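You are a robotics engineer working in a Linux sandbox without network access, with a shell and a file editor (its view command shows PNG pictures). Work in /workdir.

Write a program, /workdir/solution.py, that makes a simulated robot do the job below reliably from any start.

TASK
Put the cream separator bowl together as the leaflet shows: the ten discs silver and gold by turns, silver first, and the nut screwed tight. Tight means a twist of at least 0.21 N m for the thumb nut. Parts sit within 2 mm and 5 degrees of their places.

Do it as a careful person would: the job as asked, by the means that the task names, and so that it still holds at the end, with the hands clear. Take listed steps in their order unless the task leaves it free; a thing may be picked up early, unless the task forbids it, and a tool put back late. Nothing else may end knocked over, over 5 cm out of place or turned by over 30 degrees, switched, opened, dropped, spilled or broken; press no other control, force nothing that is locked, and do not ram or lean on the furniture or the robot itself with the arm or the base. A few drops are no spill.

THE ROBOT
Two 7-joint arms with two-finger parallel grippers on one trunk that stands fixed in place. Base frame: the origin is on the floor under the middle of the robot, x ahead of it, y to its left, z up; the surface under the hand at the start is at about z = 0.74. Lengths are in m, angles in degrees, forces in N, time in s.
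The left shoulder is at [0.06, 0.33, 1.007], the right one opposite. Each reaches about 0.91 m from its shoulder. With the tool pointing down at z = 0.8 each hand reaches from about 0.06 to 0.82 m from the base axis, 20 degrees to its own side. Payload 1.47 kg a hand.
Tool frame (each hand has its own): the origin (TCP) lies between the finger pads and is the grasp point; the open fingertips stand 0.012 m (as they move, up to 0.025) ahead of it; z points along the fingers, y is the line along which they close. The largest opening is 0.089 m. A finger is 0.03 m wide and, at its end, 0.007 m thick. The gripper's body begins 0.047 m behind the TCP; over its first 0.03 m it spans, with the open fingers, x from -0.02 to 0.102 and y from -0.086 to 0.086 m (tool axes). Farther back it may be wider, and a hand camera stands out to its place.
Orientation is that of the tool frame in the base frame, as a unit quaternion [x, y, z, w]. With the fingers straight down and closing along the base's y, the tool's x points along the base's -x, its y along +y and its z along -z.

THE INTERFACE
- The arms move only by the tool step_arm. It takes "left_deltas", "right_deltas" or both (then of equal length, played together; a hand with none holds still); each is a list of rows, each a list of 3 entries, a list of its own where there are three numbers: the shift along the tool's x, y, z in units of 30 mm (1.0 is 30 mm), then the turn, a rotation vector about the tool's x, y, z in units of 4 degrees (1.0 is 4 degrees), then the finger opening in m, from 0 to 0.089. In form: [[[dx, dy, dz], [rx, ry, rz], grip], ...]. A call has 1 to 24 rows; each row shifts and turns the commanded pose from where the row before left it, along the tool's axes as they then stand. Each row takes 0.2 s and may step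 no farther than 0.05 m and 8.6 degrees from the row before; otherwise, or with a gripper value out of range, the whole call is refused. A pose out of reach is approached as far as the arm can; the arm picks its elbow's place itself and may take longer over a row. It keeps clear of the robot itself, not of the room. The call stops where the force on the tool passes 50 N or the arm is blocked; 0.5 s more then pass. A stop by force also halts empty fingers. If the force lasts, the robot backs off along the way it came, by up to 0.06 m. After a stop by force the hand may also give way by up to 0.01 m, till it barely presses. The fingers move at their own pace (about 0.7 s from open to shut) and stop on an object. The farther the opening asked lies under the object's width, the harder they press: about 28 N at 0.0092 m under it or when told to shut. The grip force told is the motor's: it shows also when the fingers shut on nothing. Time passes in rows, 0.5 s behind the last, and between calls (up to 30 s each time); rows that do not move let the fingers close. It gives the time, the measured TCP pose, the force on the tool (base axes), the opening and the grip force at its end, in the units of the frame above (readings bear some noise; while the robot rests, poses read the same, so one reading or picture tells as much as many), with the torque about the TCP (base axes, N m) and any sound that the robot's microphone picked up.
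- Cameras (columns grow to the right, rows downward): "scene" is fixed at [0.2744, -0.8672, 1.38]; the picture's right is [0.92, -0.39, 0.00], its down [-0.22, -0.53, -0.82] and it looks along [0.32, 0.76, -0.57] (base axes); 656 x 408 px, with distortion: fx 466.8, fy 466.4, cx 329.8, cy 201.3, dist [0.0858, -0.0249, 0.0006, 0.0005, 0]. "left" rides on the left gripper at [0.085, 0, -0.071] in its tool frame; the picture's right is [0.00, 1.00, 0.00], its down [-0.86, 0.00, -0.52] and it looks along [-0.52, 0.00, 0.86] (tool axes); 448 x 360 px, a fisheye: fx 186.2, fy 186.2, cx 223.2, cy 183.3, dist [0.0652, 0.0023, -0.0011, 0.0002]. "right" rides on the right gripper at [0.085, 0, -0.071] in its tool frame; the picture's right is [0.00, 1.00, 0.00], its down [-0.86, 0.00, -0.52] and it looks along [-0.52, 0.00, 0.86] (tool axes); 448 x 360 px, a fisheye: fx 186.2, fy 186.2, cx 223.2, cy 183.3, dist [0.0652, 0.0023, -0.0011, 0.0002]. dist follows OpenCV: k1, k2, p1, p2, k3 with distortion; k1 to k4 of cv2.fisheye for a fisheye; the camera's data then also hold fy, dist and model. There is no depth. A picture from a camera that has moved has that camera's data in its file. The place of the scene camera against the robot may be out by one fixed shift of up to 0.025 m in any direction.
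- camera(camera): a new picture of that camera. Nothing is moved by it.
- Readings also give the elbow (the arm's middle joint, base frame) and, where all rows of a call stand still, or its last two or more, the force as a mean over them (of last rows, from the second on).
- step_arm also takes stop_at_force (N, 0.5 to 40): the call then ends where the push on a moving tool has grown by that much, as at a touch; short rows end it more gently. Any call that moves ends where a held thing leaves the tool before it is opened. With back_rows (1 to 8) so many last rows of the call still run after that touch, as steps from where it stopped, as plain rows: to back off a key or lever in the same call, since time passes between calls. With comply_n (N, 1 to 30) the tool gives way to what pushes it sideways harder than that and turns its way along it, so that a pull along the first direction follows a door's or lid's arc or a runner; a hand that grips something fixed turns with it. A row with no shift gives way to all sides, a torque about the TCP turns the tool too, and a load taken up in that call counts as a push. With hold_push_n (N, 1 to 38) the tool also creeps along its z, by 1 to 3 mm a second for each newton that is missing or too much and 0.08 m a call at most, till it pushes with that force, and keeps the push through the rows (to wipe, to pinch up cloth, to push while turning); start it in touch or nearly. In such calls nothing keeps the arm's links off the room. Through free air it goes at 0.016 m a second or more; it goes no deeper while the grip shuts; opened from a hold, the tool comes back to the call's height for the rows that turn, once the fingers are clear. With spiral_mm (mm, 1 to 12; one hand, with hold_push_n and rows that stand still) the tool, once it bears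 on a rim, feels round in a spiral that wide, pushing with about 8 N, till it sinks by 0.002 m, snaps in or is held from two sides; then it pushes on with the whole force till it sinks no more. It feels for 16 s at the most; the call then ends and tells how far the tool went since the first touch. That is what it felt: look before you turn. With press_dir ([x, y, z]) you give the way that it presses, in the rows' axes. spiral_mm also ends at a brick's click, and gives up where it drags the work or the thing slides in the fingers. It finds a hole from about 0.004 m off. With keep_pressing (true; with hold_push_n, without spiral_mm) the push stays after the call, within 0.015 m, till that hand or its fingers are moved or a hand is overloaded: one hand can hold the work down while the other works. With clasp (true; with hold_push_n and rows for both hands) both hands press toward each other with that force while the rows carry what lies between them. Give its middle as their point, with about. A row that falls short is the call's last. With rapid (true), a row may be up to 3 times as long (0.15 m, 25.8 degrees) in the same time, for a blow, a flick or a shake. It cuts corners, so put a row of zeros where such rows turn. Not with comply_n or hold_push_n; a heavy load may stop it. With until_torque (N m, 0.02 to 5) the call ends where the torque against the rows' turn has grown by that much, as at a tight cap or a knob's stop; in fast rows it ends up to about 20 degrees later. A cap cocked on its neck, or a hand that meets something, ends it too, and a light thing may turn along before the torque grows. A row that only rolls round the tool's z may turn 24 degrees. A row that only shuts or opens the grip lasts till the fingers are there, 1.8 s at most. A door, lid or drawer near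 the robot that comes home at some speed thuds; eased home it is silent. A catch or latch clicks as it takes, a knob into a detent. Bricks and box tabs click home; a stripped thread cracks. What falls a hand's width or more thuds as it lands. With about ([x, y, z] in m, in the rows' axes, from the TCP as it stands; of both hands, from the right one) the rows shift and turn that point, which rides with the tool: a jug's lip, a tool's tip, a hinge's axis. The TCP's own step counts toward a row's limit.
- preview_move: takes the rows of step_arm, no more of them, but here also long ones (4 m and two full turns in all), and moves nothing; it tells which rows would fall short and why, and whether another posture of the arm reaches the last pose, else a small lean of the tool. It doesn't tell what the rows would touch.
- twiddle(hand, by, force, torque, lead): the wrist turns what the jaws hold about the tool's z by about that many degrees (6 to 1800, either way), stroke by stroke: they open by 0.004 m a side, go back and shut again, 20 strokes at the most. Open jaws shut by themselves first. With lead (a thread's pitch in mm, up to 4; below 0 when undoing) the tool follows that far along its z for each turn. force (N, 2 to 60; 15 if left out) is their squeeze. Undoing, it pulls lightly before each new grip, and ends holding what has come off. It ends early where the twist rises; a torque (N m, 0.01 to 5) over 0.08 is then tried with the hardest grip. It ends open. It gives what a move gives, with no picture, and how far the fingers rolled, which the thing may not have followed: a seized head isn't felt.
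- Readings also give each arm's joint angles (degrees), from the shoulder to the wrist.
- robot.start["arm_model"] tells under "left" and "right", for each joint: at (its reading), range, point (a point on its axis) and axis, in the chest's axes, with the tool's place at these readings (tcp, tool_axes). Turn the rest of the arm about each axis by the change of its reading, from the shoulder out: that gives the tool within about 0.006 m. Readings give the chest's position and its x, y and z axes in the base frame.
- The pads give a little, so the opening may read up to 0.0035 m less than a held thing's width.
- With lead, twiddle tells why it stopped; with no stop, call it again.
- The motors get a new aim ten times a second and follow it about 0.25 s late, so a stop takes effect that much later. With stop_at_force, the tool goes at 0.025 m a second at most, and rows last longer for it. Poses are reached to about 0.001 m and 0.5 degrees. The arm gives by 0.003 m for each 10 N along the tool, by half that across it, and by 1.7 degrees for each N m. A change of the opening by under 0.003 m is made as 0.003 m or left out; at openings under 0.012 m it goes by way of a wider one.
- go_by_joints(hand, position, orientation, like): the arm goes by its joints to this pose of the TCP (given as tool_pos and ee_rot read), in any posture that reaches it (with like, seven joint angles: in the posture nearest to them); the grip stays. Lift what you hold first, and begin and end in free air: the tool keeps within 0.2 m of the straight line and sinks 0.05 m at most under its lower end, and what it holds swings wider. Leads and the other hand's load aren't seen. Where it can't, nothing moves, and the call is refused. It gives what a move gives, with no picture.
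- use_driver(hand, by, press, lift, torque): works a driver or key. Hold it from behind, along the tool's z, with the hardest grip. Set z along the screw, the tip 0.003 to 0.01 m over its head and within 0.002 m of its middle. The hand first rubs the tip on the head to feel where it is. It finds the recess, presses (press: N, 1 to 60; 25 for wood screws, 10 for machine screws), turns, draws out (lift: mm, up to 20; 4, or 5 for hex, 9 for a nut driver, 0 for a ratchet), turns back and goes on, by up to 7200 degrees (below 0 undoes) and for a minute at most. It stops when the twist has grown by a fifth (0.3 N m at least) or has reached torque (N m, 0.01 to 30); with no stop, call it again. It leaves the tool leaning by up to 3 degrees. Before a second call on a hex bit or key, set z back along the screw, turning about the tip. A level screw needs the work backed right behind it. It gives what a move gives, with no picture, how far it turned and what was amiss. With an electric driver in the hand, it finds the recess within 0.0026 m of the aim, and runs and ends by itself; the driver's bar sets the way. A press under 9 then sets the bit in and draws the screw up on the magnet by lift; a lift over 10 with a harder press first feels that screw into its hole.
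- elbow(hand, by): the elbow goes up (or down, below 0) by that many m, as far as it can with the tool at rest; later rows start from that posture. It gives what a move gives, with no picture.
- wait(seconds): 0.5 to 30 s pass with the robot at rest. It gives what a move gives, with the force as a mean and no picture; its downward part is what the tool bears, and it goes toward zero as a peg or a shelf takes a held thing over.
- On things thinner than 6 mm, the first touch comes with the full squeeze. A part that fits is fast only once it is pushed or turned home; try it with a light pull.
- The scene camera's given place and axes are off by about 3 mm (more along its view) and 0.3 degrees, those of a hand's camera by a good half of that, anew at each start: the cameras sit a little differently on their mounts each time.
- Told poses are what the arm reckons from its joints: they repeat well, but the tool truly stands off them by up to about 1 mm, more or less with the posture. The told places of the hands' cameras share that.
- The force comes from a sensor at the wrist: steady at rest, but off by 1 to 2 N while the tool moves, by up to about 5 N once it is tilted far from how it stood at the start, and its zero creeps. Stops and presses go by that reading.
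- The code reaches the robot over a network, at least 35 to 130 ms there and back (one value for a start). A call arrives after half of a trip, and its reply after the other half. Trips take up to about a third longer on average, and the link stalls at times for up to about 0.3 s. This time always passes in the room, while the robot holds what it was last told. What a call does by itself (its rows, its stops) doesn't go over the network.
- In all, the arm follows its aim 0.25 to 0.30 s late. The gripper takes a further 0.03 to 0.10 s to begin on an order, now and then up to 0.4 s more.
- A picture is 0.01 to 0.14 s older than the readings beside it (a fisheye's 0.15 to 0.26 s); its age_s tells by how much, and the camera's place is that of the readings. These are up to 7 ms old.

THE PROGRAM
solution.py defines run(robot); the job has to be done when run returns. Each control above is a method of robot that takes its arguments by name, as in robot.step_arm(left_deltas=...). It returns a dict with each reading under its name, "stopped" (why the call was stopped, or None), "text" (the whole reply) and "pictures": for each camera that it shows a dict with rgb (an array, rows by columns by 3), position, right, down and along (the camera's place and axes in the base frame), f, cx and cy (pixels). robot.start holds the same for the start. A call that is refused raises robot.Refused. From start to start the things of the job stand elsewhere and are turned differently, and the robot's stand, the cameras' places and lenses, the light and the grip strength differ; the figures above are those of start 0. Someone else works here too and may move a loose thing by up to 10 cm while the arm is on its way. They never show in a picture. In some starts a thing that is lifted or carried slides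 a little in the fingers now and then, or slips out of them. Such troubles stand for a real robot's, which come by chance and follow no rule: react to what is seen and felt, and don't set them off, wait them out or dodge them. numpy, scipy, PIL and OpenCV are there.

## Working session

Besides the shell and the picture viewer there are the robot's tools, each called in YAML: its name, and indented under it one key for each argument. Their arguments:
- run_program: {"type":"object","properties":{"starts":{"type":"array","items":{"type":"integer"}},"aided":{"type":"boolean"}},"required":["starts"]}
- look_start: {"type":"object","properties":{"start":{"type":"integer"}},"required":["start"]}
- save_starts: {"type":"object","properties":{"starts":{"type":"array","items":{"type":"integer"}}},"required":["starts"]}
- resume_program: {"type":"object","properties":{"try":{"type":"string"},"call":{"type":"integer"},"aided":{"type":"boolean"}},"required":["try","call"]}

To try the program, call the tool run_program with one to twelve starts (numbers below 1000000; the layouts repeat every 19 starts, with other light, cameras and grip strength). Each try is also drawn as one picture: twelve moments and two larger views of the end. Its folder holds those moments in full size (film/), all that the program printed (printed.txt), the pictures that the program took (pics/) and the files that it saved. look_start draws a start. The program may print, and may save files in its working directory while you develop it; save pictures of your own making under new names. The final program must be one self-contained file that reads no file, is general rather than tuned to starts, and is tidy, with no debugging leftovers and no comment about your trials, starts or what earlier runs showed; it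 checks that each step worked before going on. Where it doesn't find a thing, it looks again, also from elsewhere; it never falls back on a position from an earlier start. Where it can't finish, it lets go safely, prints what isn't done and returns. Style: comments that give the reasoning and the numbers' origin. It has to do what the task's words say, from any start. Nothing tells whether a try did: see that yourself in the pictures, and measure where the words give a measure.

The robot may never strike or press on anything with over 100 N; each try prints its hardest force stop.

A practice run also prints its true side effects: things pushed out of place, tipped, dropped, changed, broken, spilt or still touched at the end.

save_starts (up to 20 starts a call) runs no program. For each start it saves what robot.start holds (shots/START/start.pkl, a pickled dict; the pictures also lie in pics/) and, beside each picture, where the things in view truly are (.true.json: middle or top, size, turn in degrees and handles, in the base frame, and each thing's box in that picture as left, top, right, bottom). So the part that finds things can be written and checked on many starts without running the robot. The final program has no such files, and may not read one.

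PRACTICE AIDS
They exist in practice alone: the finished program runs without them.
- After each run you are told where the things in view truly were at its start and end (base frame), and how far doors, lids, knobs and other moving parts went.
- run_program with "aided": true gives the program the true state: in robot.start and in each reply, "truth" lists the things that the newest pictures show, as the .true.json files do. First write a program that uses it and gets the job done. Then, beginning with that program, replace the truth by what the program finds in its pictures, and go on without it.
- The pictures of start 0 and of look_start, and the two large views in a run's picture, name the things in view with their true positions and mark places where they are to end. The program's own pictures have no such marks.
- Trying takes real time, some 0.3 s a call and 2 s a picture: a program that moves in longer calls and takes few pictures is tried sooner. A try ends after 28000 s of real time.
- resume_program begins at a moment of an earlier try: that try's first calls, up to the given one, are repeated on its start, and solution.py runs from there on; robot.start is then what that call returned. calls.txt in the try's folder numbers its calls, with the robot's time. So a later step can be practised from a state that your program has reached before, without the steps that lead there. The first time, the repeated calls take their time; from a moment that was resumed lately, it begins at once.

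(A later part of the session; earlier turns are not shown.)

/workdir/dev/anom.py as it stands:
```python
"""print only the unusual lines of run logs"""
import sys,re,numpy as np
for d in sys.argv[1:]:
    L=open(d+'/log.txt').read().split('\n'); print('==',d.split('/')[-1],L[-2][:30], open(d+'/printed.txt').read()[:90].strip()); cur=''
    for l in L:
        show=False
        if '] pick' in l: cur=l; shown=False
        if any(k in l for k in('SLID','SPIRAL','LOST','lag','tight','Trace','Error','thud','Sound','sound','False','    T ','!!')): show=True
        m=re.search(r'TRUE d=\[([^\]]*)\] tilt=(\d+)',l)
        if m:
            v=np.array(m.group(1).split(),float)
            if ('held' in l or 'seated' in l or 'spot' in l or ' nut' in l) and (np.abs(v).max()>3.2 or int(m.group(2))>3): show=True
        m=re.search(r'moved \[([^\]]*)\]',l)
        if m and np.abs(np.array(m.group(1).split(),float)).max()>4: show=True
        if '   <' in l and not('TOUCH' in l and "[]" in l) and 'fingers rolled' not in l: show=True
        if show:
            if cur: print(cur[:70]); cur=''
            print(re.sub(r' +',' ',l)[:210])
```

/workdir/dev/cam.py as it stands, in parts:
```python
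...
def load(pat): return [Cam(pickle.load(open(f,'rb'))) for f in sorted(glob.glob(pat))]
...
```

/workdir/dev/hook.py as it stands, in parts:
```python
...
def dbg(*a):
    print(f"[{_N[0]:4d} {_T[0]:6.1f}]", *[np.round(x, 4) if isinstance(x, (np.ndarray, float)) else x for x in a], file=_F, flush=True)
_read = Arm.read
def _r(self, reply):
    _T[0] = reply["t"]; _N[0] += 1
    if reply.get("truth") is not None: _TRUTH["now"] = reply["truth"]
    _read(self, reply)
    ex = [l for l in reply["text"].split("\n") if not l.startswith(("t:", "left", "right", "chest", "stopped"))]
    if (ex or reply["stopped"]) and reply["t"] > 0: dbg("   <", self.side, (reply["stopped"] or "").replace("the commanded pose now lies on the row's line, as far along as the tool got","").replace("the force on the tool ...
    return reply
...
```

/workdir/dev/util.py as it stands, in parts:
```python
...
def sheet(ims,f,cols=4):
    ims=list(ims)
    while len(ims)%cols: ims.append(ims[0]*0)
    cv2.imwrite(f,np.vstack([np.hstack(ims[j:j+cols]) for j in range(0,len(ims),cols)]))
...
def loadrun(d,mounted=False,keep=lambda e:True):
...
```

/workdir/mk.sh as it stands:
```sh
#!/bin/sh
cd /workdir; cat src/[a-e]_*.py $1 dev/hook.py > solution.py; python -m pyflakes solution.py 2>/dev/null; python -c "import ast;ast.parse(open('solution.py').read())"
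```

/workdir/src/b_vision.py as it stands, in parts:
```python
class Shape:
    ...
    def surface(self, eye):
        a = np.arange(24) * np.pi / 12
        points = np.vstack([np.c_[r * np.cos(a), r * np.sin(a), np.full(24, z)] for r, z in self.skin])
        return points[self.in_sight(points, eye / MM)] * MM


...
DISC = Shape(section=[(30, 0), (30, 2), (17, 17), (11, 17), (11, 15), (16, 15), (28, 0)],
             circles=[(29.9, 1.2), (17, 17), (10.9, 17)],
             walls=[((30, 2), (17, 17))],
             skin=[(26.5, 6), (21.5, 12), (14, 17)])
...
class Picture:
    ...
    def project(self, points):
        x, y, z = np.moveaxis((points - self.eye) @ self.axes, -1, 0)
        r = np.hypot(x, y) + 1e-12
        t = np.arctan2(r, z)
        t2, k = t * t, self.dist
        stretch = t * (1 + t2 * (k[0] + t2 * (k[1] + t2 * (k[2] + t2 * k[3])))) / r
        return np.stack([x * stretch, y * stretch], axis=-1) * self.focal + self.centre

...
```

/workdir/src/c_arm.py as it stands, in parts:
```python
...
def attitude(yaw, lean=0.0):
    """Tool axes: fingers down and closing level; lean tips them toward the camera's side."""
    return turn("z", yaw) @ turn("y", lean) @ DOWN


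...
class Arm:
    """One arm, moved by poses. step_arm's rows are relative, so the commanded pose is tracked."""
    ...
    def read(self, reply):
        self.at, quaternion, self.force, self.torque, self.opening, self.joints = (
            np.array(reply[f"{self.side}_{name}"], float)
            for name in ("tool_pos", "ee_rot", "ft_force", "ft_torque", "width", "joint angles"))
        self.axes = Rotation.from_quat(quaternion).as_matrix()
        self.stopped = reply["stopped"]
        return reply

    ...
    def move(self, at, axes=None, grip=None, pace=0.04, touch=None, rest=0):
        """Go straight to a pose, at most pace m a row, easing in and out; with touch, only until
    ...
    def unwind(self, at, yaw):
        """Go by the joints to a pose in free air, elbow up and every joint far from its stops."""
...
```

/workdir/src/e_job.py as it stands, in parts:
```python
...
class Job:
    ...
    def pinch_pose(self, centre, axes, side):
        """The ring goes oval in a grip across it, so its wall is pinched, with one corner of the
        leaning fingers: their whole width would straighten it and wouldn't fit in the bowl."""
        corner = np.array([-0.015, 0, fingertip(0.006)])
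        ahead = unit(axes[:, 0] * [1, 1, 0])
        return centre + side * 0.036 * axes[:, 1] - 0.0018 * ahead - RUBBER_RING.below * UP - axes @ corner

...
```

run_program:
  starts: [40,41,42,43,44,45,46,47]
  aided: true

```text
start 40: the program ran to its end; ended at 529 s after 276 calls; force stops 0; side effects: none; picture: runs/020_start40/film.png
truly, at the start (base frame, m): rubber ring middle [0.68, -0.005, 0.757], turned -104.0 degrees; disc carrier middle [0.646, 0.126, 0.769], turned 6.0 degrees; silver disc middle [0.428, 0.355, 0.771], turned -90.0 degrees; gold disc middle [0.479, -0.137, 0.771], turned -99.0 degrees; silver disc middle [0.428, 0.269, 0.771], turned -90.0 degrees; gold disc middle [0.466, -0.222, 0.771], turned -99.0 degrees; silver disc middle [0.428, 0.183, 0.771], turned -90.0 degrees; gold disc middle [0.453, -0.307, 0.771], turned -99.0 degrees; silver disc middle [0.512, 0.354, 0.771], turned -90.0 degrees; gold disc middle [0.562, -0.15, 0.771], turned -99.0 degrees; silver disc middle [0.512, 0.268, 0.771], turned -90.0 degrees; gold disc middle [0.549, -0.235, 0.771], turned -99.0 degrees; necked disc middle [0.512, 0.182, 0.777], turned -90.0 degrees; bowl hood middle [0.715, -0.161, 0.775], turned -82.0 degrees; thumb nut middle [0.747, -0.285, 0.747], turned 51.0 degrees; peg board middle [0.47, 0.269, 0.763], turned -90.0 degrees
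truly, at the end (base frame, m): rubber ring middle [0.68, -0.005, 0.757], turned -104.0 degrees; disc carrier middle [0.646, 0.126, 0.769], turned 6.0 degrees; silver disc middle [0.428, 0.355, 0.771], turned -90.0 degrees; gold disc middle [0.479, -0.137, 0.771], turned -99.0 degrees; silver disc middle [0.428, 0.269, 0.771], turned -90.0 degrees; gold disc middle [0.466, -0.222, 0.771], turned -99.0 degrees; silver disc middle [0.428, 0.183, 0.771], turned -90.0 degrees; gold disc middle [0.453, -0.307, 0.771], turned -99.0 degrees; silver disc middle [0.512, 0.354, 0.771], turned -90.0 degrees; gold disc middle [0.562, -0.15, 0.771], turned -99.0 degrees; silver disc middle [0.512, 0.268, 0.771], turned -90.0 degrees; gold disc middle [0.549, -0.235, 0.771], turned -99.0 degrees; necked disc middle [0.512, 0.182, 0.777], turned -90.0 degrees; bowl hood middle [0.715, -0.161, 0.775], turned -82.0 degrees; thumb nut middle [0.747, -0.285, 0.747], turned 51.0 degrees; peg board middle [0.47, 0.269, 0.763], turned -90.0 degrees
Not done: the rubber ring couldn't be put on. Still to go on: rubber ring, disc carrier, silver disc, gold disc, silver disc, gold disc, silver disc, gold disc, silver disc, gold disc, silver disc, gold disc, necked disc, bowl hood, thumb nut.

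start 41: the program ran to its end; ended at 520 s after 275 calls; force stops 0; side effects: none; picture: runs/020_start41/film.png
truly, at the start (base frame, m): rubber ring middle [0.704, -0.086, 0.757], turned -100.0 degrees; disc carrier middle [0.737, 0.27, 0.769], turned 10.0 degrees; silver disc middle [0.503, 0.243, 0.771], turned -73.0 degrees; gold disc middle [0.53, -0.212, 0.771], turned -112.0 degrees; silver disc middle [0.528, 0.16, 0.771], turned -73.0 degrees; gold disc middle [0.497, -0.292, 0.771], turned -112.0 degrees; silver disc middle [0.552, 0.078, 0.771], turned -73.0 degrees; gold disc middle [0.464, -0.371, 0.771], turned -112.0 degrees; silver disc middle [0.584, 0.266, 0.771], turned -73.0 degrees; gold disc middle [0.608, -0.244, 0.771], turned -112.0 degrees; silver disc middle [0.608, 0.184, 0.771], turned -73.0 degrees; gold disc middle [0.575, -0.324, 0.771], turned -112.0 degrees; necked disc middle [0.633, 0.102, 0.777], turned -73.0 degrees; bowl hood middle [0.75, -0.211, 0.775], turned 62.0 degrees; thumb nut middle [0.782, -0.353, 0.747], turned -43.0 degrees; peg board middle [0.536, -0.308, 0.763], turned -112.0 degrees
truly, at the end (base frame, m): rubber ring middle [0.704, -0.086, 0.757], turned -100.0 degrees; disc carrier middle [0.737, 0.27, 0.769], turned 10.0 degrees; silver disc middle [0.503, 0.243, 0.771], turned -73.0 degrees; gold disc middle [0.53, -0.212, 0.771], turned -112.0 degrees; silver disc middle [0.528, 0.16, 0.771], turned -73.0 degrees; gold disc middle [0.497, -0.292, 0.771], turned -112.0 degrees; silver disc middle [0.552, 0.078, 0.771], turned -73.0 degrees; gold disc middle [0.464, -0.371, 0.771], turned -112.0 degrees; silver disc middle [0.584, 0.266, 0.771], turned -73.0 degrees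; gold disc middle [0.608, -0.244, 0.771], turned -112.0 degrees; silver disc middle [0.608, 0.184, 0.771], turned -73.0 degrees; gold disc middle [0.575, -0.324, 0.771], turned -112.0 degrees; necked disc middle [0.633, 0.102, 0.777], turned -73.0 degrees; bowl hood middle [0.75, -0.211, 0.775], turned 62.0 degrees; thumb nut middle [0.782, -0.353, 0.747], turned -43.0 degrees; peg board middle [0.536, -0.308, 0.763], turned -112.0 degrees
Not done: the rubber ring couldn't be put on. Still to go on: rubber ring, disc carrier, silver disc, gold disc, silver disc, gold disc, silver disc, gold disc, silver disc, gold disc, silver disc, gold disc, necked disc, bowl hood, thumb nut.

start 42: the program ran to its end; ended at 999 s after 734 calls; force stops 0; side effects: none; picture: runs/020_start42/film.png
truly, at the start (base frame, m): rubber ring middle [0.608, -0.038, 0.757], turned -87.0 degrees; disc carrier middle [0.423, 0.297, 0.769], turned -131.0 degrees; silver disc middle [0.608, 0.321, 0.771], turned -108.0 degrees; gold disc middle [0.463, -0.169, 0.771], turned -79.0 degrees; silver disc middle [0.582, 0.239, 0.771], turned -108.0 degrees; gold disc middle [0.479, -0.254, 0.771], turned -79.0 degrees; silver disc middle [0.556, 0.157, 0.771], turned -108.0 degrees; gold disc middle [0.495, -0.338, 0.771], turned -79.0 degrees; silver disc middle [0.688, 0.295, 0.771], turned -108.0 degrees; gold disc middle [0.545, -0.153, 0.771], turned -79.0 degrees; silver disc middle [0.662, 0.213, 0.771], turned -108.0 degrees; gold disc middle [0.561, -0.238, 0.771], turned -79.0 degrees; necked disc middle [0.636, 0.131, 0.777], turned -108.0 degrees; bowl hood middle [0.707, -0.117, 0.775], turned -5.0 degrees; thumb nut middle [0.723, -0.214, 0.747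], turned 5.0 degrees; peg board middle [0.52, -0.246, 0.763], turned -79.0 degrees
truly, at the end (base frame, m): rubber ring middle [0.51, 0.0, 0.777], turned -145.0 degrees; necked disc middle [0.511, 0.0, 0.825], turned -105.0 degrees; bowl hood middle [0.777, -0.045, 0.774], turned -96.0 degrees; thumb nut middle [0.723, -0.214, 0.747], turned 5.0 degrees; peg board middle [0.52, -0.246, 0.763], turned -79.0 degrees; peg board middle [0.623, 0.226, 0.763], turned -108.0 degrees
Not done: the bowl hood couldn't be put on. Still to go on: bowl hood, thumb nut.

start 43: the program ran to its end; ended at 1032 s after 658 calls; force stops 0; side effects: none; picture: runs/020_start43/film.png
truly, at the start (base frame, m): rubber ring middle [0.606, -0.041, 0.757], turned -94.0 degrees; disc carrier middle [0.724, 0.349, 0.769], turned 103.0 degrees; silver disc middle [0.434, 0.311, 0.771], turned -95.0 degrees; gold disc middle [0.466, -0.15, 0.771], turned -110.0 degrees; silver disc middle [0.426, 0.225, 0.771], turned -95.0 degrees; gold disc middle [0.437, -0.231, 0.771], turned -110.0 degrees; silver disc middle [0.418, 0.14, 0.771], turned -95.0 degrees; gold disc middle [0.408, -0.312, 0.771], turned -110.0 degrees; silver disc middle [0.517, 0.303, 0.771], turned -95.0 degrees; gold disc middle [0.545, -0.179, 0.771], turned -110.0 degrees; silver disc middle [0.51, 0.218, 0.771], turned -95.0 degrees; gold disc middle [0.516, -0.26, 0.771], turned -110.0 degrees; necked disc middle [0.502, 0.132, 0.777], turned -95.0 degrees; bowl hood middle [0.713, -0.397, 0.775], turned 68.0 degrees; thumb nut middle [0.697, -0.278, 0.747], turned -9.0 degrees; peg board middle [0.477, -0.246, 0.763], turned -110.0 degrees
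truly, at the end (base frame, m): rubber ring middle [0.511, 0.0, 0.777], turned -72.0 degrees; disc carrier middle [0.509, 0.0, 0.807], turned 44.0 degrees; gold disc middle [0.509, 0.0, 0.792], turned -96.0 degrees; silver disc middle [0.509, 0.0, 0.801], turned -99.0 degrees; gold disc middle [0.509, 0.0, 0.804], turned -105.0 degrees; silver disc middle [0.509, 0.0, 0.789], turned -128.0 degrees; silver disc middle [0.509, 0.0, 0.807], turned 123.0 degrees; gold disc middle [0.51, 0.0, 0.798], turned -29.0 degrees; silver disc middle [0.509, 0.0, 0.795], turned 106.0 degrees; gold disc middle [0.509, 0.0, 0.81], turned -111.0 degrees; necked disc middle [0.509, 0.0, 0.825], turned -95.0 degrees; bowl hood middle [0.51, 0.0, 0.814], turned 68.0 degrees; thumb nut middle [0.51, 0.0, 0.857], turned 3.0 degrees; peg board middle [0.477, -0.246, 0.763], turned -110.0 degrees; peg board middle [0.468, 0.221, 0.763], turned -95.0 degrees; ring rest middle [0.604, -0.04, 0.748], turned -95.0 degrees

start 44: the program ran to its end; ended at 706 s after 482 calls; force stops 0; side effects: none; picture: runs/020_start44/film.png
truly, at the start (base frame, m): rubber ring middle [0.667, -0.081, 0.757], turned -114.0 degrees; disc carrier middle [0.803, 0.261, 0.769], turned 6.0 degrees; silver disc middle [0.506, 0.264, 0.771], turned -72.0 degrees; gold disc middle [0.532, -0.19, 0.771], turned -92.0 degrees; silver disc middle [0.532, 0.182, 0.771], turned -72.0 degrees; gold disc middle [0.53, -0.276, 0.771], turned -92.0 degrees; silver disc middle [0.559, 0.1, 0.771], turned -72.0 degrees; gold disc middle [0.527, -0.362, 0.771], turned -92.0 degrees; silver disc middle [0.586, 0.289, 0.771], turned -72.0 degrees; gold disc middle [0.616, -0.193, 0.771],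 turned -92.0 degrees; silver disc middle [0.612, 0.208, 0.771], turned -72.0 degrees; gold disc middle [0.614, -0.279, 0.771], turned -92.0 degrees; necked disc middle [0.639, 0.126, 0.777], turned -72.0 degrees; bowl hood middle [0.75, -0.259, 0.775], turned -163.0 degrees; thumb nut middle [0.7, -0.451, 0.747], turned 11.0 degrees; peg board middle [0.572, -0.277, 0.763], turned -92.0 degrees
truly, at the end (base frame, m): rubber ring middle [0.56, -0.049, 0.777], turned -152.0 degrees; disc carrier middle [0.56, -0.05, 0.807], turned 15.0 degrees; silver disc middle [0.506, 0.264, 0.771], turned -72.0 degrees; gold disc middle [0.53, -0.276, 0.771], turned -92.0 degrees; gold disc middle [0.527, -0.362, 0.771], turned -92.0 degrees; silver disc middle [0.586, 0.289, 0.771], turned -72.0 degrees; silver disc middle [0.56, -0.05, 0.801], turned -81.0 degrees; gold disc middle [0.614, -0.279, 0.771], turned -92.0 degrees; necked disc middle [0.639, 0.126, 0.777], turned -72.0 degrees; bowl hood middle [0.75, -0.259, 0.775], turned -163.0 degrees; thumb nut middle [0.7, -0.451, 0.747], turned 11.0 degrees; peg board middle [0.572, -0.277, 0.763], turned -92.0 degrees; peg board middle [0.572, 0.195, 0.763], turned -72.0 degrees
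Not done: the gold disc couldn't be put on. Still to go on: gold disc, silver disc, gold disc, silver disc, gold disc, necked disc, bowl hood, thumb nut.

start 45: the program ran to its end; ended at 497 s after 274 calls; force stops 0; side effects: none; picture: runs/020_start45/film.png
truly, at the start (base frame, m): rubber ring middle [0.673, 0.016, 0.757], turned -91.0 degrees; disc carrier middle [0.735, 0.367, 0.769], turned 149.0 degrees; silver disc middle [0.519, 0.326, 0.771], turned -80.0 degrees; gold disc middle [0.519, -0.147, 0.771], turned -95.0 degrees; silver disc middle [0.534, 0.241, 0.771], turned -80.0 degrees; gold disc middle [0.511, -0.232, 0.771], turned -95.0 degrees; silver disc middle [0.549, 0.157, 0.771], turned -80.0 degrees; gold disc middle [0.504, -0.318, 0.771], turned -95.0 degrees; silver disc middle [0.602, 0.341, 0.771], turned -80.0 degrees; gold disc middle [0.602, -0.154, 0.771], turned -95.0 degrees; silver disc middle [0.617, 0.256, 0.771], turned -80.0 degrees; gold disc middle [0.595, -0.24, 0.771], turned -95.0 degrees; necked disc middle [0.632, 0.171, 0.777], turned -80.0 degrees; bowl hood middle [0.712, -0.364, 0.775], turned 158.0 degrees; thumb nut middle [0.822, -0.263, 0.747], turned -108.0 degrees; peg board middle [0.575, 0.249, 0.763], turned -80.0 degrees
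truly, at the end (base frame, m): rubber ring middle [0.673, 0.016, 0.757], turned -91.0 degrees; disc carrier middle [0.735, 0.367, 0.769], turned 149.0 degrees; silver disc middle [0.519, 0.326, 0.771], turned -80.0 degrees; gold disc middle [0.519, -0.147, 0.771], turned -95.0 degrees; silver disc middle [0.534, 0.241, 0.771], turned -80.0 degrees; gold disc middle [0.511, -0.232, 0.771], turned -95.0 degrees; silver disc middle [0.549, 0.157, 0.771], turned -80.0 degrees; gold disc middle [0.504, -0.318, 0.771], turned -95.0 degrees; silver disc middle [0.602, 0.341, 0.771], turned -80.0 degrees; gold disc middle [0.602, -0.154, 0.771], turned -95.0 degrees; silver disc middle [0.617, 0.256, 0.771], turned -80.0 degrees; gold disc middle [0.595, -0.24, 0.771], turned -95.0 degrees; necked disc middle [0.632, 0.171, 0.777], turned -80.0 degrees; bowl hood middle [0.712, -0.364, 0.775], turned 158.0 degrees; thumb nut middle [0.822, -0.263, 0.747], turned -108.0 degrees; peg board middle [0.553, -0.236, 0.763], turned -95.0 degrees
Not done: the rubber ring couldn't be put on. Still to go on: rubber ring, disc carrier, silver disc, gold disc, silver disc, gold disc, silver disc, gold disc, silver disc, gold disc, silver disc, gold disc, necked disc, bowl hood, thumb nut.

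start 46: the program ran to its end; ended at 495 s after 280 calls; force stops 0; side effects: none; picture: runs/020_start46/film.png
truly, at the start (base frame, m): rubber ring middle [0.645, -0.023, 0.757], turned -65.0 degrees; disc carrier middle [0.657, 0.285, 0.769], turned 118.0 degrees; silver disc middle [0.405, 0.228, 0.771], turned -78.0 degrees; gold disc middle [0.432, -0.262, 0.771], turned -118.0 degrees; silver disc middle [0.423, 0.144, 0.771], turned -78.0 degrees; gold disc middle [0.391, -0.338, 0.771], turned -118.0 degrees; silver disc middle [0.44, 0.059, 0.771], turned -78.0 degrees; gold disc middle [0.35, -0.414, 0.771], turned -118.0 degrees; silver disc middle [0.488, 0.245, 0.771], turned -78.0 degrees; gold disc middle [0.506, -0.302, 0.771], turned -118.0 degrees; silver disc middle [0.505, 0.161, 0.771], turned -78.0 degrees; gold disc middle [0.465, -0.378, 0.771], turned -118.0 degrees; necked disc middle [0.523, 0.076, 0.777], turned -78.0 degrees; bowl hood middle [0.673, -0.241, 0.775], turned -73.0 degrees; thumb nut middle [0.632, -0.327, 0.747], turned 95.0 degrees; peg board middle [0.428, -0.358, 0.763], turned -118.0 degrees
truly, at the end (base frame, m): rubber ring middle [0.645, -0.023, 0.757], turned -65.0 degrees; disc carrier middle [0.657, 0.285, 0.769], turned 118.0 degrees; silver disc middle [0.405, 0.228, 0.771], turned -78.0 degrees; gold disc middle [0.432, -0.262, 0.771], turned -118.0 degrees; silver disc middle [0.423, 0.144, 0.771], turned -78.0 degrees; gold disc middle [0.391, -0.338, 0.771], turned -118.0 degrees; silver disc middle [0.44, 0.059, 0.771], turned -78.0 degrees; gold disc middle [0.35, -0.414, 0.771], turned -118.0 degrees; silver disc middle [0.488, 0.245, 0.771], turned -78.0 degrees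; gold disc middle [0.506, -0.302, 0.771], turned -118.0 degrees; silver disc middle [0.505, 0.161, 0.771], turned -78.0 degrees; gold disc middle [0.465, -0.378, 0.771], turned -118.0 degrees; necked disc middle [0.523, 0.076, 0.777], turned -78.0 degrees; bowl hood middle [0.673, -0.241, 0.775], turned -73.0 degrees; thumb nut middle [0.632, -0.327, 0.747], turned 95.0 degrees; peg board middle [0.428, -0.358, 0.763], turned -118.0 degrees
Not done: the rubber ring couldn't be put on. Still to go on: rubber ring, disc carrier, silver disc, gold disc, silver disc, gold disc, silver disc, gold disc, silver disc, gold disc, silver disc, gold disc, necked disc, bowl hood, thumb nut.

start 47: the program ran to its end; ended at 1151 s after 674 calls; force stops 0; side effects: none; picture: runs/020_start47/film.png
truly, at the start (base frame, m): rubber ring middle [0.655, -0.085, 0.757], turned -62.0 degrees; disc carrier middle [0.76, 0.244, 0.769], turned 161.0 degrees; silver disc middle [0.446, 0.216, 0.771], turned -83.0 degrees; gold disc middle [0.492, -0.225, 0.771], turned -98.0 degrees; silver disc middle [0.457, 0.13, 0.771], turned -83.0 degrees; gold disc middle [0.48, -0.31, 0.771], turned -98.0 degrees; silver disc middle [0.468, 0.045, 0.771], turned -83.0 degrees; gold disc middle [0.467, -0.395, 0.771], turned -98.0 degrees; silver disc middle [0.529, 0.227, 0.771], turned -83.0 degrees; gold disc middle [0.575, -0.237, 0.771], turned -98.0 degrees; silver disc middle [0.54, 0.141, 0.771], turned -83.0 degrees; gold disc middle [0.563, -0.322, 0.771], turned -98.0 degrees; necked disc middle [0.552, 0.056, 0.777], turned -83.0 degrees; bowl hood middle [0.68, -0.28, 0.775], turned -93.0 degrees; thumb nut middle [0.781, -0.458, 0.747], turned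 108.0 degrees; peg board middle [0.499, 0.136, 0.763], turned -83.0 degrees
truly, at the end (base frame, m): bowl hood middle [0.51, -0.1, 0.814], turned -94.0 degrees; thumb nut middle [0.51, -0.1, 0.857], turned 156.0 degrees; peg board middle [0.521, -0.316, 0.763], turned -98.0 degrees; peg board middle [0.499, 0.136, 0.763], turned -83.0 degrees; ring rest middle [0.655, -0.085, 0.748], turned -62.0 degrees; skim milk can middle [0.841, 0.48, 0.868], turned -120.0 degrees
```

```bash
cd /workdir; for s in 40 41 45 46; do grep -v -E "stock|board|gauge|landm" runs/020_start$s/log.txt | head -9 | tr -s ' ' | cut -c1-200; echo; done; python dev/anom.py runs/020_start4[2347] | head -80
```

```text
[ 71 165.2] lag right [-23.7543 -35.8906 -2.1 ] 0.156 [ 26.1 59.2 10.5 21.5 -9.2 99.7 125.1]
[ 72 166.3] lag right [-23.8543 -35.6906 -0.5 ] 0.1058 [ 26.1 59.1 10.5 21.4 -9.2 99.7 125.1]
[ 73 167.4] lag right [-23.8543 -35.6906 -0.6 ] 0.1058 [ 26.1 59.1 10.5 21.4 -9.2 99.7 125.1]
[ 74 168.5] lag right [-23.7543 -35.7906 -0.5 ] 0.1058 [ 26.1 59.1 10.5 21.4 -9.2 99.7 125.1]
[ 77 170.5] spot rubber ring [ 0.6797 -0.0037 0.7548] moved [-0. -0.3 0.4] 0.8751 red [-0.35 0.65 -0.01] TRUE d=[ 0.3 -1.3 1.2] tilt=0
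[ 77 170.5] rest [ 6.8030e-01 -1.8000e-03 7.5817e+01] 0.9295 [ 1.9805 -0.075 ]
[ 77 170.5] ring plan 0.0825 right -1 40 0.0199 256
[ 79 176.7] lag right [17.8868 -5.7859 1.2 ] 105.3682 [ 24.9 21.2 7.3 95.8 -30.2 35.5 86.6]
[ 80 177.7] lag right [17.7868 -5.4859 1.1 ] 105.3682 [ 24.9 21.2 7.3 95.7 -30.2 35.6 86.6]

[ 71 163.3] lag right [-18.1586 -20.4305 -0.6 ] 0.2501 [ 18.2 55.3 13.8 28.9 -11.2 96.4 120.1]
[ 72 164.4] lag right [-17.9586 -20.9305 -0.7 ] 0.2501 [ 18.2 55.2 13.8 29.1 -11.2 96.3 120. ]
[ 73 165.4] lag right [-17.9586 -20.9305 -0.7 ] 0.2501 [ 18.2 55.2 13.8 29.1 -11.2 96.3 120. ]
[ 74 166.5] lag right [-17.9586 -20.9305 -0.7 ] 0.2501 [ 18.2 55.2 13.8 29.1 -11.2 96.3 120. ]
[ 77 168.4] spot rubber ring [ 0.7039 -0.0843 0.7549] moved [-0.5 0.4 0.2] 0.8765 red [-0.39 0.64 -0. ] TRUE d=[ 0.1 -1.7 1.1] tilt=0
[ 77 168.4] rest [ 0.7041 -0.0823 78.9519] 0.9284 [1.9957 0.1317]
[ 77 168.4] ring plan 0.8412 right 1 35 0.0044 259
[ 79 174.9] lag right [-58.8113 1.075 -6.7 ] 102.5409 [ 1.00e-01 1.93e+01 2.46e+01 1.01e+02 -2.53e+01 3.35e+01 6.68e+01]
[ 80 176.0] lag right [-58.9113 1.175 -6.2 ] 102.5409 [ 1.00e-01 1.93e+01 2.46e+01 1.01e+02 -2.53e+01 3.35e+01 6.68e+01]

[ 71 161.5] lag right [-24.1795 -41.3416 -0.7 ] 0.1904 [ 26.8 58.1 12.7 23.6 -10.9 98.8 127. ]
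[ 72 162.5] lag right [-24.5795 -41.3416 0.1 ] 0.1904 [ 26.8 58. 12.7 23.6 -10.9 98.8 127. ]
[ 73 163.5] lag right [-24.5795 -41.3416 0.1 ] 0.1904 [ 26.8 58. 12.7 23.6 -10.9 98.8 127. ]
[ 74 164.6] lag right [-24.5795 -41.3416 0.1 ] 0.1904 [ 26.8 58. 12.7 23.6 -10.9 98.8 127. ]
[ 77 166.4] spot rubber ring [0.6724 0.0161 0.7556] moved [-0.1 -0. 0. ] 0.8607 red [-0.38 0.64 -0.01] TRUE d=[ 0.6 -0.1 0.4] tilt=0
[ 77 166.4] rest [6.71700e-01 1.14000e-02 8.87866e+01] 0.9235 [-4.74 0.6036]
[ 77 166.4] ring plan 0.1648 right 1 40 0.0169 269
[ 79 173.0] lag right [-61.0562 -26.7363 -9.8 ] 105.2284 [ 18.5 16.5 10.9 107.6 -35.7 21.5 80. ]
[ 80 174.0] lag right [-60.9562 -26.6363 -9.8 ] 105.3254 [ 18.5 16.5 10.9 107.5 -35.7 21.5 80. ]

[ 71 157.2] lag left [-11.05 24.6506 0.8 ] 0.2359 [ 27.5 57.4 18.5 25.1 -15.9 98.4 130.2]
[ 72 158.9] lag left [-11.75 23.6506 0.6 ] 0.2359 [ 27.6 57.4 18.5 25.2 -15.9 98.4 130.3]
[ 73 159.9] lag left [-11.75 23.7506 0.6 ] 0.2359 [ 27.6 57.4 18.5 25.2 -15.9 98.4 130.3]
[ 74 160.8] lag left [-11.65 23.7506 0.6 ] 0.2359 [ 27.6 57.4 18.5 25.2 -15.9 98.4 130.3]
[ 77 162.6] spot rubber ring [ 0.645 -0.0217 0.7556] moved [-1.1 -0.2 0.2] 0.8584 red [-0.28 0.64 -0.03] TRUE d=[-0. -1.3 0.4] tilt=0
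[ 77 162.6] rest [ 6.430000e-01 -1.800000e-02 1.151757e+02] 0.9194 [4.2818 0.257 ]
[ 77 162.6] ring plan 0.061 left -1 40 0.0206 115
[ 79 171.8] lag left [-4.4225 2.9468 -2.5 ] 3.7654 [ -7.8 27.3 37.6 96.7 18.2 29.2 -52.8]
[ 80 172.8] lag left [-4.3225 3.0468 -2.5 ] 3.7654 [ -7.8 27.3 37.6 96.7 18.2 29.2 -52.7]

== 020_start42 [ 734  998.9] cpu 94.0806 Not done: the bowl hood couldn't be put on. Still to go on: bowl hood, thumb nut.
[ 92 194.6] SLID
[ 100 203.7] SLID
[ 106  211.0] pick disc carrier left yaw 270 lean 0 cost 0.01
[ 134 248.7] SLID
[ 150  267.7] pick silver disc left yaw 300 lean 0 cost 1.23
[ 178 302.4] SLID
[ 295  458.2] pick silver disc left yaw 255 lean 0 cost 1.06
[ 319 488.1] SLID
[ 555  773.1] pick bowl hood right yaw 135 lean 8 cost 0.42
[ 558 780.9] lag right [ 2.4164 -3.6762 -1.5 ] 0.4534 [ -1.1 50.2 44.2 55.3 -40.2 83.5 80.2]
[ 559 781.9] lag right [ 2.3164 -3.8762 -1.3 ] 0.4534 [ -1.2 50.1 44.3 55.4 -40.2 83.4 80.2]
[ 560 782.9] lag right [ 2.4164 -3.8762 -1.4 ] 0.4534 [ -1.2 50.1 44.3 55.4 -40.2 83.4 80.2]
[ 561 784.0] lag right [ 2.4164 -3.8762 -1.4 ] 0.4534 [ -1.2 50.1 44.3 55.4 -40.2 83.4 80.2]
[ 598 824.8] T bowl hood [0.707, -0.117, 0.775] 0 [0.74, 0.811]
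[ 598  824.8] pick bowl hood right yaw 135 lean 8 cost 0.42
[ 619 856.0] < right stopped in row 6 (right hand): the held thing left the tool; the commanded pose is now the measured one ['heard: thud'] [ 0.7034 -0.1139 0.9663] [ 0.2 0. -0.2] 0.027
[ 621 856.9] LOST bowl hood
[ 658 899.4] T bowl hood [0.777, -0.045, 0.774] 121 [0.719, 0.828]
[ 696 949.8] T bowl hood [0.777, -0.045, 0.774] 121 [0.719, 0.828]
[ 734 998.9] T bowl hood [0.777, -0.045, 0.774] 121 [0.719, 0.828]
== 020_start43 [ 658 1031.6] cpu 63.6013 
[ 97 188.0] held [ 0.1 -0.5 -1.3] tilt [1.9 4.5 1.9] 0.8918 0.0065 TRUE d=[-1.8 0.1 0.4] tilt=5
[ 97 188.0] SLID
[ 105 196.8] held [ 0.5 0.5 -0.4] tilt [ 0.8 -0.4 0.8] 0.7188 0.0065 TRUE d=[-3. 0.8 2. ] tilt=5
[ 111  203.6] pick disc carrier left yaw 270 lean 0 cost 0.01
[ 150 258.9] SPIRAL 39.6
[ 151 280.7] < left ['the left tool went since the first touch: [0.0007, 0.0011, -0.001]'] [0.5112 0.0019 0.8384] [ 3.4 -4.9 2.1] 0.0203
[ 155 284.8] lag left [-1.5 3.2 -2.9] 0.4134 [ 19.2 20.6 18.7 101.8 -6.8 59.2 70.5]
[ 156 285.8] lag left [-1.6 3.2 -3.7] 0.4134 [ 19.2 20.6 18.7 101.8 -6.8 59.2 70.5]
[ 157 286.8] lag left [-1.6 3.3 -3.6] 0.499 [ 19.2 20.6 18.7 101.8 -6.8 59.2 70.5]
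[ 158 287.8] lag left [-1.6 3.3 -3.6] 0.499 [ 19.2 20.6 18.7 101.8 -6.8 59.2 70.5]
[ 344  507.6] pick gold disc right yaw 120 lean 0 cost 1.27
[ 373 539.7] held [ 0.8 0.2 -1.9] tilt [-0.1 3.9 0.1] 0.7859 0.0587 TRUE d=[2.6 0.8 0.1] tilt=4
[ 373 539.7] SLID
[ 385  553.5] pick silver disc left yaw 315 lean 0 cost 0.98
[ 406 580.6] SLID
== 020_start44 [ 482  706.1] cpu 126.0643 Not done: the gold disc couldn't be put on. Still to go on: gold disc, silver disc, gold d
[ 92 185.0] SLID
[ 313  459.3] pick gold disc right yaw 45 lean 0 cost 1.17
[ 349 501.1] lag right [-3.4 0.6 -2.4] 0.469 [ 9.2 12.2 33. 94.1 -7.1 75.7 148.1]
[ 356 507.9] T gold disc [0.56, -0.05, 0.792] 0 [0.784, 0.801]
[ 356 507.9] T gold disc [0.53, -0.276, 0.771] 0 [0.763, 0.78]
[ 356 507.9] T gold disc [0.527, -0.362, 0.771] 0 [0.763, 0.78]
[ 356 507.9] T gold disc [0.56, -0.05, 0.798] 0 [0.79, 0.807]
[ 356 507.9] T gold disc [0.614, -0.279, 0.771] 0 [0.763, 0.78]
[ 356  507.9] pick gold disc right yaw 45 lean 0 cost 1.23
[ 398 571.5] T gold disc [0.56, -0.05, 0.792] 0 [0.784, 0.801]
[ 398 571.5] T gold disc [0.53, -0.276, 0.771] 0 [0.763, 0.78]
[ 398 571.5] T gold disc [0.527, -0.362, 0.771] 0 [0.763, 0.78]
[ 398 571.5] T gold disc [0.56, -0.05, 0.798] 0 [0.79, 0.807]
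[ 398 571.5] T gold disc [0.614, -0.279, 0.771] 0 [0.763, 0.78]
[ 398  571.5] pick gold disc right yaw 45 lean 0 cost 1.2
[ 440 639.7] T gold disc [0.56, -0.05, 0.792] 0 [0.784, 0.801]
[ 440 639.7] T gold disc [0.53, -0.276, 0.771] 0 [0.763, 0.78]
[ 440 639.7] T gold disc [0.527, -0.362, 0.771] 0 [0.763, 0.78]
[ 440 639.7] T gold disc [0.56, -0.05, 0.798] 0 [0.79, 0.807]
[ 440 639.7] T gold disc [0.614, -0.279, 0.771] 0 [0.763, 0.78]
[ 440  639.7] pick gold disc right yaw 45 lean 0 cost 1.24
[ 482 706.1] T gold disc [0.56, -0.05, 0.792] 0 [0.784, 0.801]
[ 482 706.1] T gold disc [0.53, -0.276, 0.771] 0 [0.763, 0.78]
[ 482 706.1] T gold disc [0.527, -0.362, 0.771] 0 [0.763, 0.78]
[ 482 706.1] T gold disc [0.56, -0.05, 0.798] 0 [0.79, 0.807]
[ 482 706.1] T gold disc [0.614, -0.279, 0.771] 0 [0.763, 0.78]
== 020_start47 [ 674 1151.0] cpu 67.9171 
[ 86 179.2] SLID
[ 102  208.0] pick disc carrier left yaw 195 lean 8 cost 0.48
[ 141 267.2] SPIRAL 55.1
[ 142 290.6] < left ['the left tool went since the first touch: [0.0003, 0.0004, -0.0017]'] [ 0.5094 -0.0993 0.837 ] [ 4.9 -8.8 0.3] 0.0204
[ 146 295.0] lag left [ 0.2 5.1 -3.5] 0.7338 [ 35.6 30.9 13.4 86.5 -16.7 62.4 83.3]
[ 147 296.1] lag left [ 0.3 5.1 -3.8] 0.7338 [ 35.6 30.9 13.4 86.5 -16.7 62.4 83.3]
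[ 148 297.1] lag left [ 0.3 5.2 -3.7] 0.7338 [ 35.6 30.9 13.4 86.5 -16.7 62.4 83.3]
[ 149 298.2] lag left [ 0.3 5.1 -3.7] 0.7338 [ 35.6 30.9 13.4 86.5 -16.7 62.4 83.3]
[ 211  378.6] pick silver disc left yaw 240 lean 0 cost 1.45
[ 241 418.8] SLID
[ 508  749.1] pick necked disc left yaw 270 lean 0 cost 0.65
[ 528 772.2] SLID
[ 581  841.5] pick thumb nut right yaw 135 lean 16 cost 1.46
[ 624 894.3] T thumb nut [0.781, -0.458, 0.747] 0 [0.74, 0.754]
```

```bash
cd /workdir && grep -v -E "stock|board|    T" runs/020_start44/log.txt | sed -n '/ 313 /,/ 399 /p' | tr -s ' ' | cut -c1-220 | head -12; echo; grep -v -E "stock|board|    T" runs/020_start47/log.txt | sed -n '/ 581 /,/ 632 /p' | tr -s ' ' | cut -c1-220;  grep -v -E "stock|board|    T" runs/020_start42/log.txt | sed -n '/ 598 /,/ 622 /p' | tr -s ' ' | cut -c1-220; cat runs/020_start4[2347]/log.txt | grep -B1 SLID | grep held | tr -s ' ' | cut -c1-120
python - <<'E'
import pickle
s=pickle.load(open('/workdir/shots/0/start.pkl','rb')); print(list(s.keys()))
E
```

```text
[ 313 459.3] pick gold disc right yaw 45 lean 0 cost 1.17
[ 319 468.7] spot gold disc [ 0.5295 -0.2761 0.7626] moved [0.3 0.4 0.4] 0.7533 grey [ 0.41 -0.04 0.19] TRUE d=[0.5 0.1 0.4] tilt=0
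[ 349 501.1] lag right [-3.4 0.6 -2.4] 0.469 [ 9.2 12.2 33. 94.1 -7.1 75.7 148.1]
[ 356 507.9] pick gold disc right yaw 45 lean 0 cost 1.23
[ 362 533.2] spot gold disc [ 0.5296 -0.276 0.7624] moved [0.3 0.5 0.7] 0.7331 grey [ 0.4 -0.05 0.18] TRUE d=[0.4 0. 0.6] tilt=0
[ 398 571.5] pick gold disc right yaw 45 lean 0 cost 1.2
[ 404 598.0] spot gold disc [ 0.5296 -0.2761 0.7625] moved [0.3 0.5 0.6] 0.741 grey [ 0.41 -0.05 0.19] TRUE d=[0.4 0.1 0.5] tilt=0
[ 440 639.7] pick gold disc right yaw 45 lean 0 cost 1.24
[ 446 667.1] spot gold disc [ 0.5296 -0.2756 0.7623] moved [0.3 0.8 0.6] 0.7421 grey [ 0.47 -0.09 0.15] TRUE d=[ 0.4 -0.4 0.7] tilt=0
[ 482 706.1] cpu 126.0643

[ 581 841.5] pick thumb nut right yaw 135 lean 16 cost 1.46
[ 585 847.5] spot thumb nut [ 0.7804 -0.4569 0.7377] moved [-0.9 1.2 0.2] 0.8801 gold [-0.24 0.1 0.82] TRUE d=[ 0.6 -1.1 2.3] tilt=0
[ 587 851.3] < right stopped in row 8 (right hand): TOUCH; [] [ 0.7771 -0.4531 0.7664] [0.7 0.2 0. ] 0.0472
[ 624 894.3] pick thumb nut right yaw 165 lean 16 cost 1.49
[ 630 908.2] spot thumb nut [ 0.7803 -0.4573 0.738 ] moved [-0.8 0.8 0.2] 0.8833 gold [-0.2 0.09 0.78] TRUE d=[ 0.7 -0.7 2. ] tilt=0
[ 636 914.4] spot thumb nut [ 0.7802 -0.4572 0.7383] moved [-0.1 0.1 0.4] 0.8513 gold [-0.6 0.08 0.88] TRUE d=[ 0.8 -0.8 1.7] tilt=0
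[ 637 916.0] grip 0.032 [1.4 1.3 3.6]
[ 640 918.5] held [ 0.5 -0.6 -0.8] tilt [ 1.1 -0.1 0.3] 0.7965 0.032 TRUE d=[ 1.8 0. -1.6] tilt=0
[ 644 927.2] held [ 0.5 -0.7 -0.6] tilt [1.3 0.1 0.4] 0.7384 0.032 TRUE d=[ 1. -0.5 -1.5] tilt=0
[ 652 936.2] < right stopped in row 4 (right hand): TOUCH; [] [ 0.505 -0.0975 0.8921] [ 0.1 -0.1 -0.9] 0.032
[ 652 936.2] down True foot-release 1.3 [ 0.1 -0.1 -0.9] 0.032 TRUE d=[ 1.2 -0.1 -1.2] tilt=0
[ 655 938.1] seated thumb nut [-0.3 0.2 -1.5] [0. 0.1] 0.8098 [-0.56 0.1 0.86] TRUE d=[-0.2 -0.5 -1.2] tilt=0
[ 659 943.1] spot thumb nut [ 0.5098 -0.0997 0.8598] moved [-0.4 -0.1 -1.4] 0.8231 gold [0.1 0.08 0.75] TRUE d=[ 0.2 -0.3 0.2] tilt=0
[ 666 1016.1] < right ['fingers rolled: 1060.0', 'strokes: 7'] [ 0.5099 -0.1001 0.884 ] [ 0.9 0.4 -0.2] 0.048
[ 667 1078.3] < right ['fingers rolled: 900.0', 'strokes: 6'] [ 0.5104 -0.0996 0.8799] [ 0.6 0.3 -0.2] 0.048
[ 668 1137.4] < right the twist at the wrist rose to the torque asked for ['fingers rolled: 422.0', 'strokes: 7'] [ 0.5101 -0.0996 0.8781] [ 0.8 0.4 -0.6] 0.048
[ 670 1138.3] nut [-0.2 0.4 0.7] 0.7869 TRUE d=[-0.2 -0.5 0. ] tilt=0
[ 674 1151.0] cpu 67.9171
[ 598 824.8] pick bowl hood right yaw 135 lean 8 cost 0.42
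[ 604 840.5] spot bowl hood [ 0.7063 -0.1164 0.7394] moved [-0.1 0.6 -0.2] 0.6963 grey [-0.1 -0.13 -0.14] TRUE d=[ 0.7 -0.6 0.6] tilt=0
[ 613 848.9] spot bowl hood [ 0.7059 -0.1159 0.7395] moved [-0.4 0.5 0.1] 0.6533 grey [-0.24 -0.13 -0.14] TRUE d=[ 1.1 -1.1 0.5] tilt=0
[ 615 851.1] grip 0.0365 [ 0.2 0.5 -0.1]
[ 618 853.5] held [ 0.2 -0.4 -0.4] tilt [0.6 0.4 0.1] 0.6417 0.0365 TRUE d=[ 1.8 -0.1 0.2] tilt=0
[ 619 856.0] < right stopped in row 6 (right hand): the held thing left the tool; the commanded pose is now the measured one ['heard: thud'] [ 0.7034 -0.1139 0.9663] [ 0.2 0. -0.2] 0.027
[ 621 856.9] LOST bowl hood
[ 734 998.9] cpu 94.0806
[ 92 194.6] held [-0.2 -1. 0.2] tilt [ 0.3 -3.2 0.3] 0.8971 0.0065 TRUE d=[-0.9 0.2 0.2] tilt=2
[ 100 203.7] held [ 1.3 -0.6 -1.6] tilt [ 1.1 -1.3 1.1] 0.747 0.0065 TRUE d=[-0.8 1.7 -0.9] tilt=2
[ 134 248.7] held [ 1.6 1.4 -0.3] tilt [-0.1 -0.3 -0. ] 0.6447 0.0205 TRUE d=[ 0.6 -0.4 -0.7] tilt=0
[ 178 302.4] held [2.1 0.4 0.3] tilt [ 0.1 -0.9 0. ] 0.7399 0.0597 TRUE d=[ 1.1 -0.8 -0.1] tilt=1
[ 319 488.1] held [-0. 1. -0.1] tilt [ 0.9 -3.5 0.1] 0.7434 0.0593 TRUE d=[-0.3 -1.2 1.1] tilt=3
[ 97 188.0] held [ 0.1 -0.5 -1.3] tilt [1.9 4.5 1.9] 0.8918 0.0065 TRUE d=[-1.8 0.1 0.4] tilt=5
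[ 373 539.7] held [ 0.8 0.2 -1.9] tilt [-0.1 3.9 0.1] 0.7859 0.0587 TRUE d=[2.6 0.8 0.1] tilt=4
[ 406 580.6] held [-2.3 -0.7 0.8] tilt [ 0.2 0.3 -0. ] 0.8224 0.0597 TRUE d=[-0.9 0. -0. ] tilt=1
[ 92 185.0] held [-1. -1. -1.5] tilt [-0.2 2. -0.1] 0.9112 0.0065 TRUE d=[-1.9 -0.3 -1.1] tilt=2
[ 86 179.2] held [-2.1 -0.3 -2. ] tilt [ 0.6 -3.5 0.6] 0.8832 0.0064 TRUE d=[-2. -0. -2.4] tilt=2
[ 241 418.8] held [-2. -0.9 -0.1] tilt [-0.1 0.7 0. ] 0.8427 0.0592 TRUE d=[-0.2 0.1 -0. ] tilt=1
[ 528 772.2] held [ 1.8 0.2 -1.3] tilt [-0.3 -0.2 0. ] 0.7695 0.0272 TRUE d=[ 0.7 -0.6 -1.3] tilt=0
['stopped', 'text', 't', 'left_tool_pos', 'left_ee_rot', 'left_ft_force', 'left_ft_torque', 'left_width', 'left_gripper_force', 'left_joint angles', 'left_elbow', 'right_tool_pos', 'right_ee_rot', 'right_ft_force', 'right_ft_torque', 'right_width', 'right_gripper_force', 'right_joint angles', 'right_elbow', 'chest position', 'chest axes', 'pictures', 'arm_model']
```

```bash
cd /workdir && cat > dev/t5.py <<'E'
exec(open('dev/util.py').read())
P=loadrun('runs/020_start44',mounted=True,keep=lambda e:e['n'] in(319,320) or e['n']<40)
ims=[p.rgb[...,::-1] for p in P if p.e['n'] in(319,320)]+[p.rgb[...,::-1] for p in P[5:10]]
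sheet(ims,'v/a.png',3)
p=[p for p in P if p.e['n']>300][0]
pl=np.array([0.5295,-0.2761,0.7626]); u=p.project(pl+DISC.surface(p.eye-pl)); print(p.read(p.rgb,u)[::4].tolist(), p.table_tone)
E
python dev/t5.py
```

```text
[[235, 199, 127], [241, 234, 208], [217, 142, 43], [163, 114, 30], [209, 150, 45], [230, 146, 33], [231, 200, 122], [239, 232, 205], [225, 145, 35], [166, 116, 29], [215, 157, 46], [222, 141, 24], [241, 234, 227], [240, 233, 227], [240, 234, 227], [242, 234, 228], [241, 233, 226], [239, 232, 226]] [4.8505111  0.18232156 0.250051  ]
```

View /workdir/v/a.png

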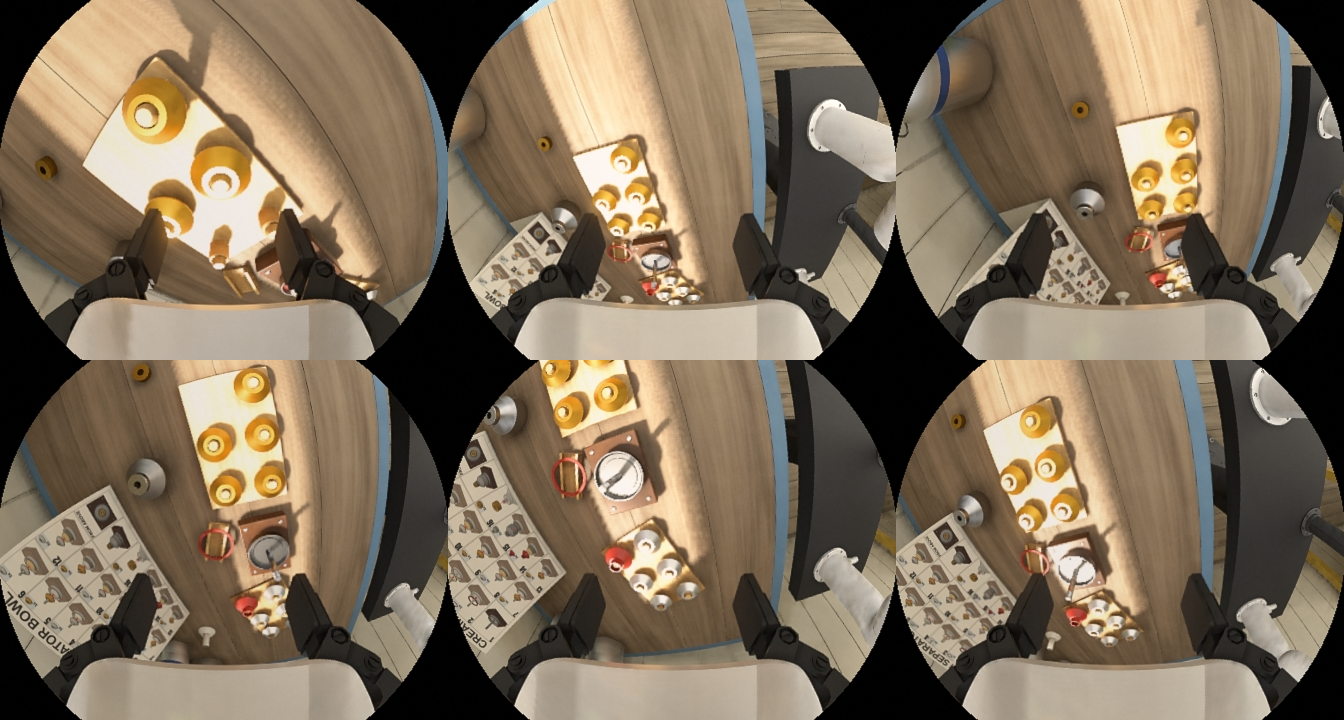

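```bash
cd /workdir && python - <<'E'
s=open('dev/hook.py').read()
s=s.replace('''    ex = [l for l in reply["text"].split("\\n") if not l.startswith(("t:", "left", "right", "chest", "stopped"))]''',
'''    ex = [l for l in reply["text"].split("\\n") if not l.startswith(_STD) and l != reply["stopped"]]''')
s=s.replace("_read = Arm.read","""_STD = ("t:", "chest", "stopped") + tuple(f"{h}_{k}" for h in ("left", "right") for k in ("tool_pos", "ee_rot", "ft_force", "ft_torque", "width", "gripper_force", "joint angles", "elbow"))
_read = Arm.read""").replace("e[:150]","e[:300]")
open('dev/hook.py','w').write(s)
E
cat > dev/e12.py <<'E'
def run(robot):
    job=Job(robot)
    for arm in job.arms: arm.unwind([0.42, 0.4 * arm.sign, 1.03], -75 * arm.sign)
    a=job.arms[1]
    play=a.play
    def p2(rows,**kw):
        if len(rows)>5: dbg('preview',len(rows),robot.preview_move(right_deltas=rows)['text'])
        r=play(rows,**kw); dbg('played',len(rows),a.at,a.joints,[k for k in r if not k.startswith(_STD)]); return r
    a.play=p2
    a.move([0.682,0.026,0.9],attitude(85))
    ax=attitude(256,40); at=job.pinch_pose(np.array([0.68,-0.004,0.7575]),ax,-1)
    a.move(np.r_[at[:2],0.9],ax,grip=0.016,pace=0.045)
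E
./mk.sh dev/e12.py
```

```text
(no output)
```

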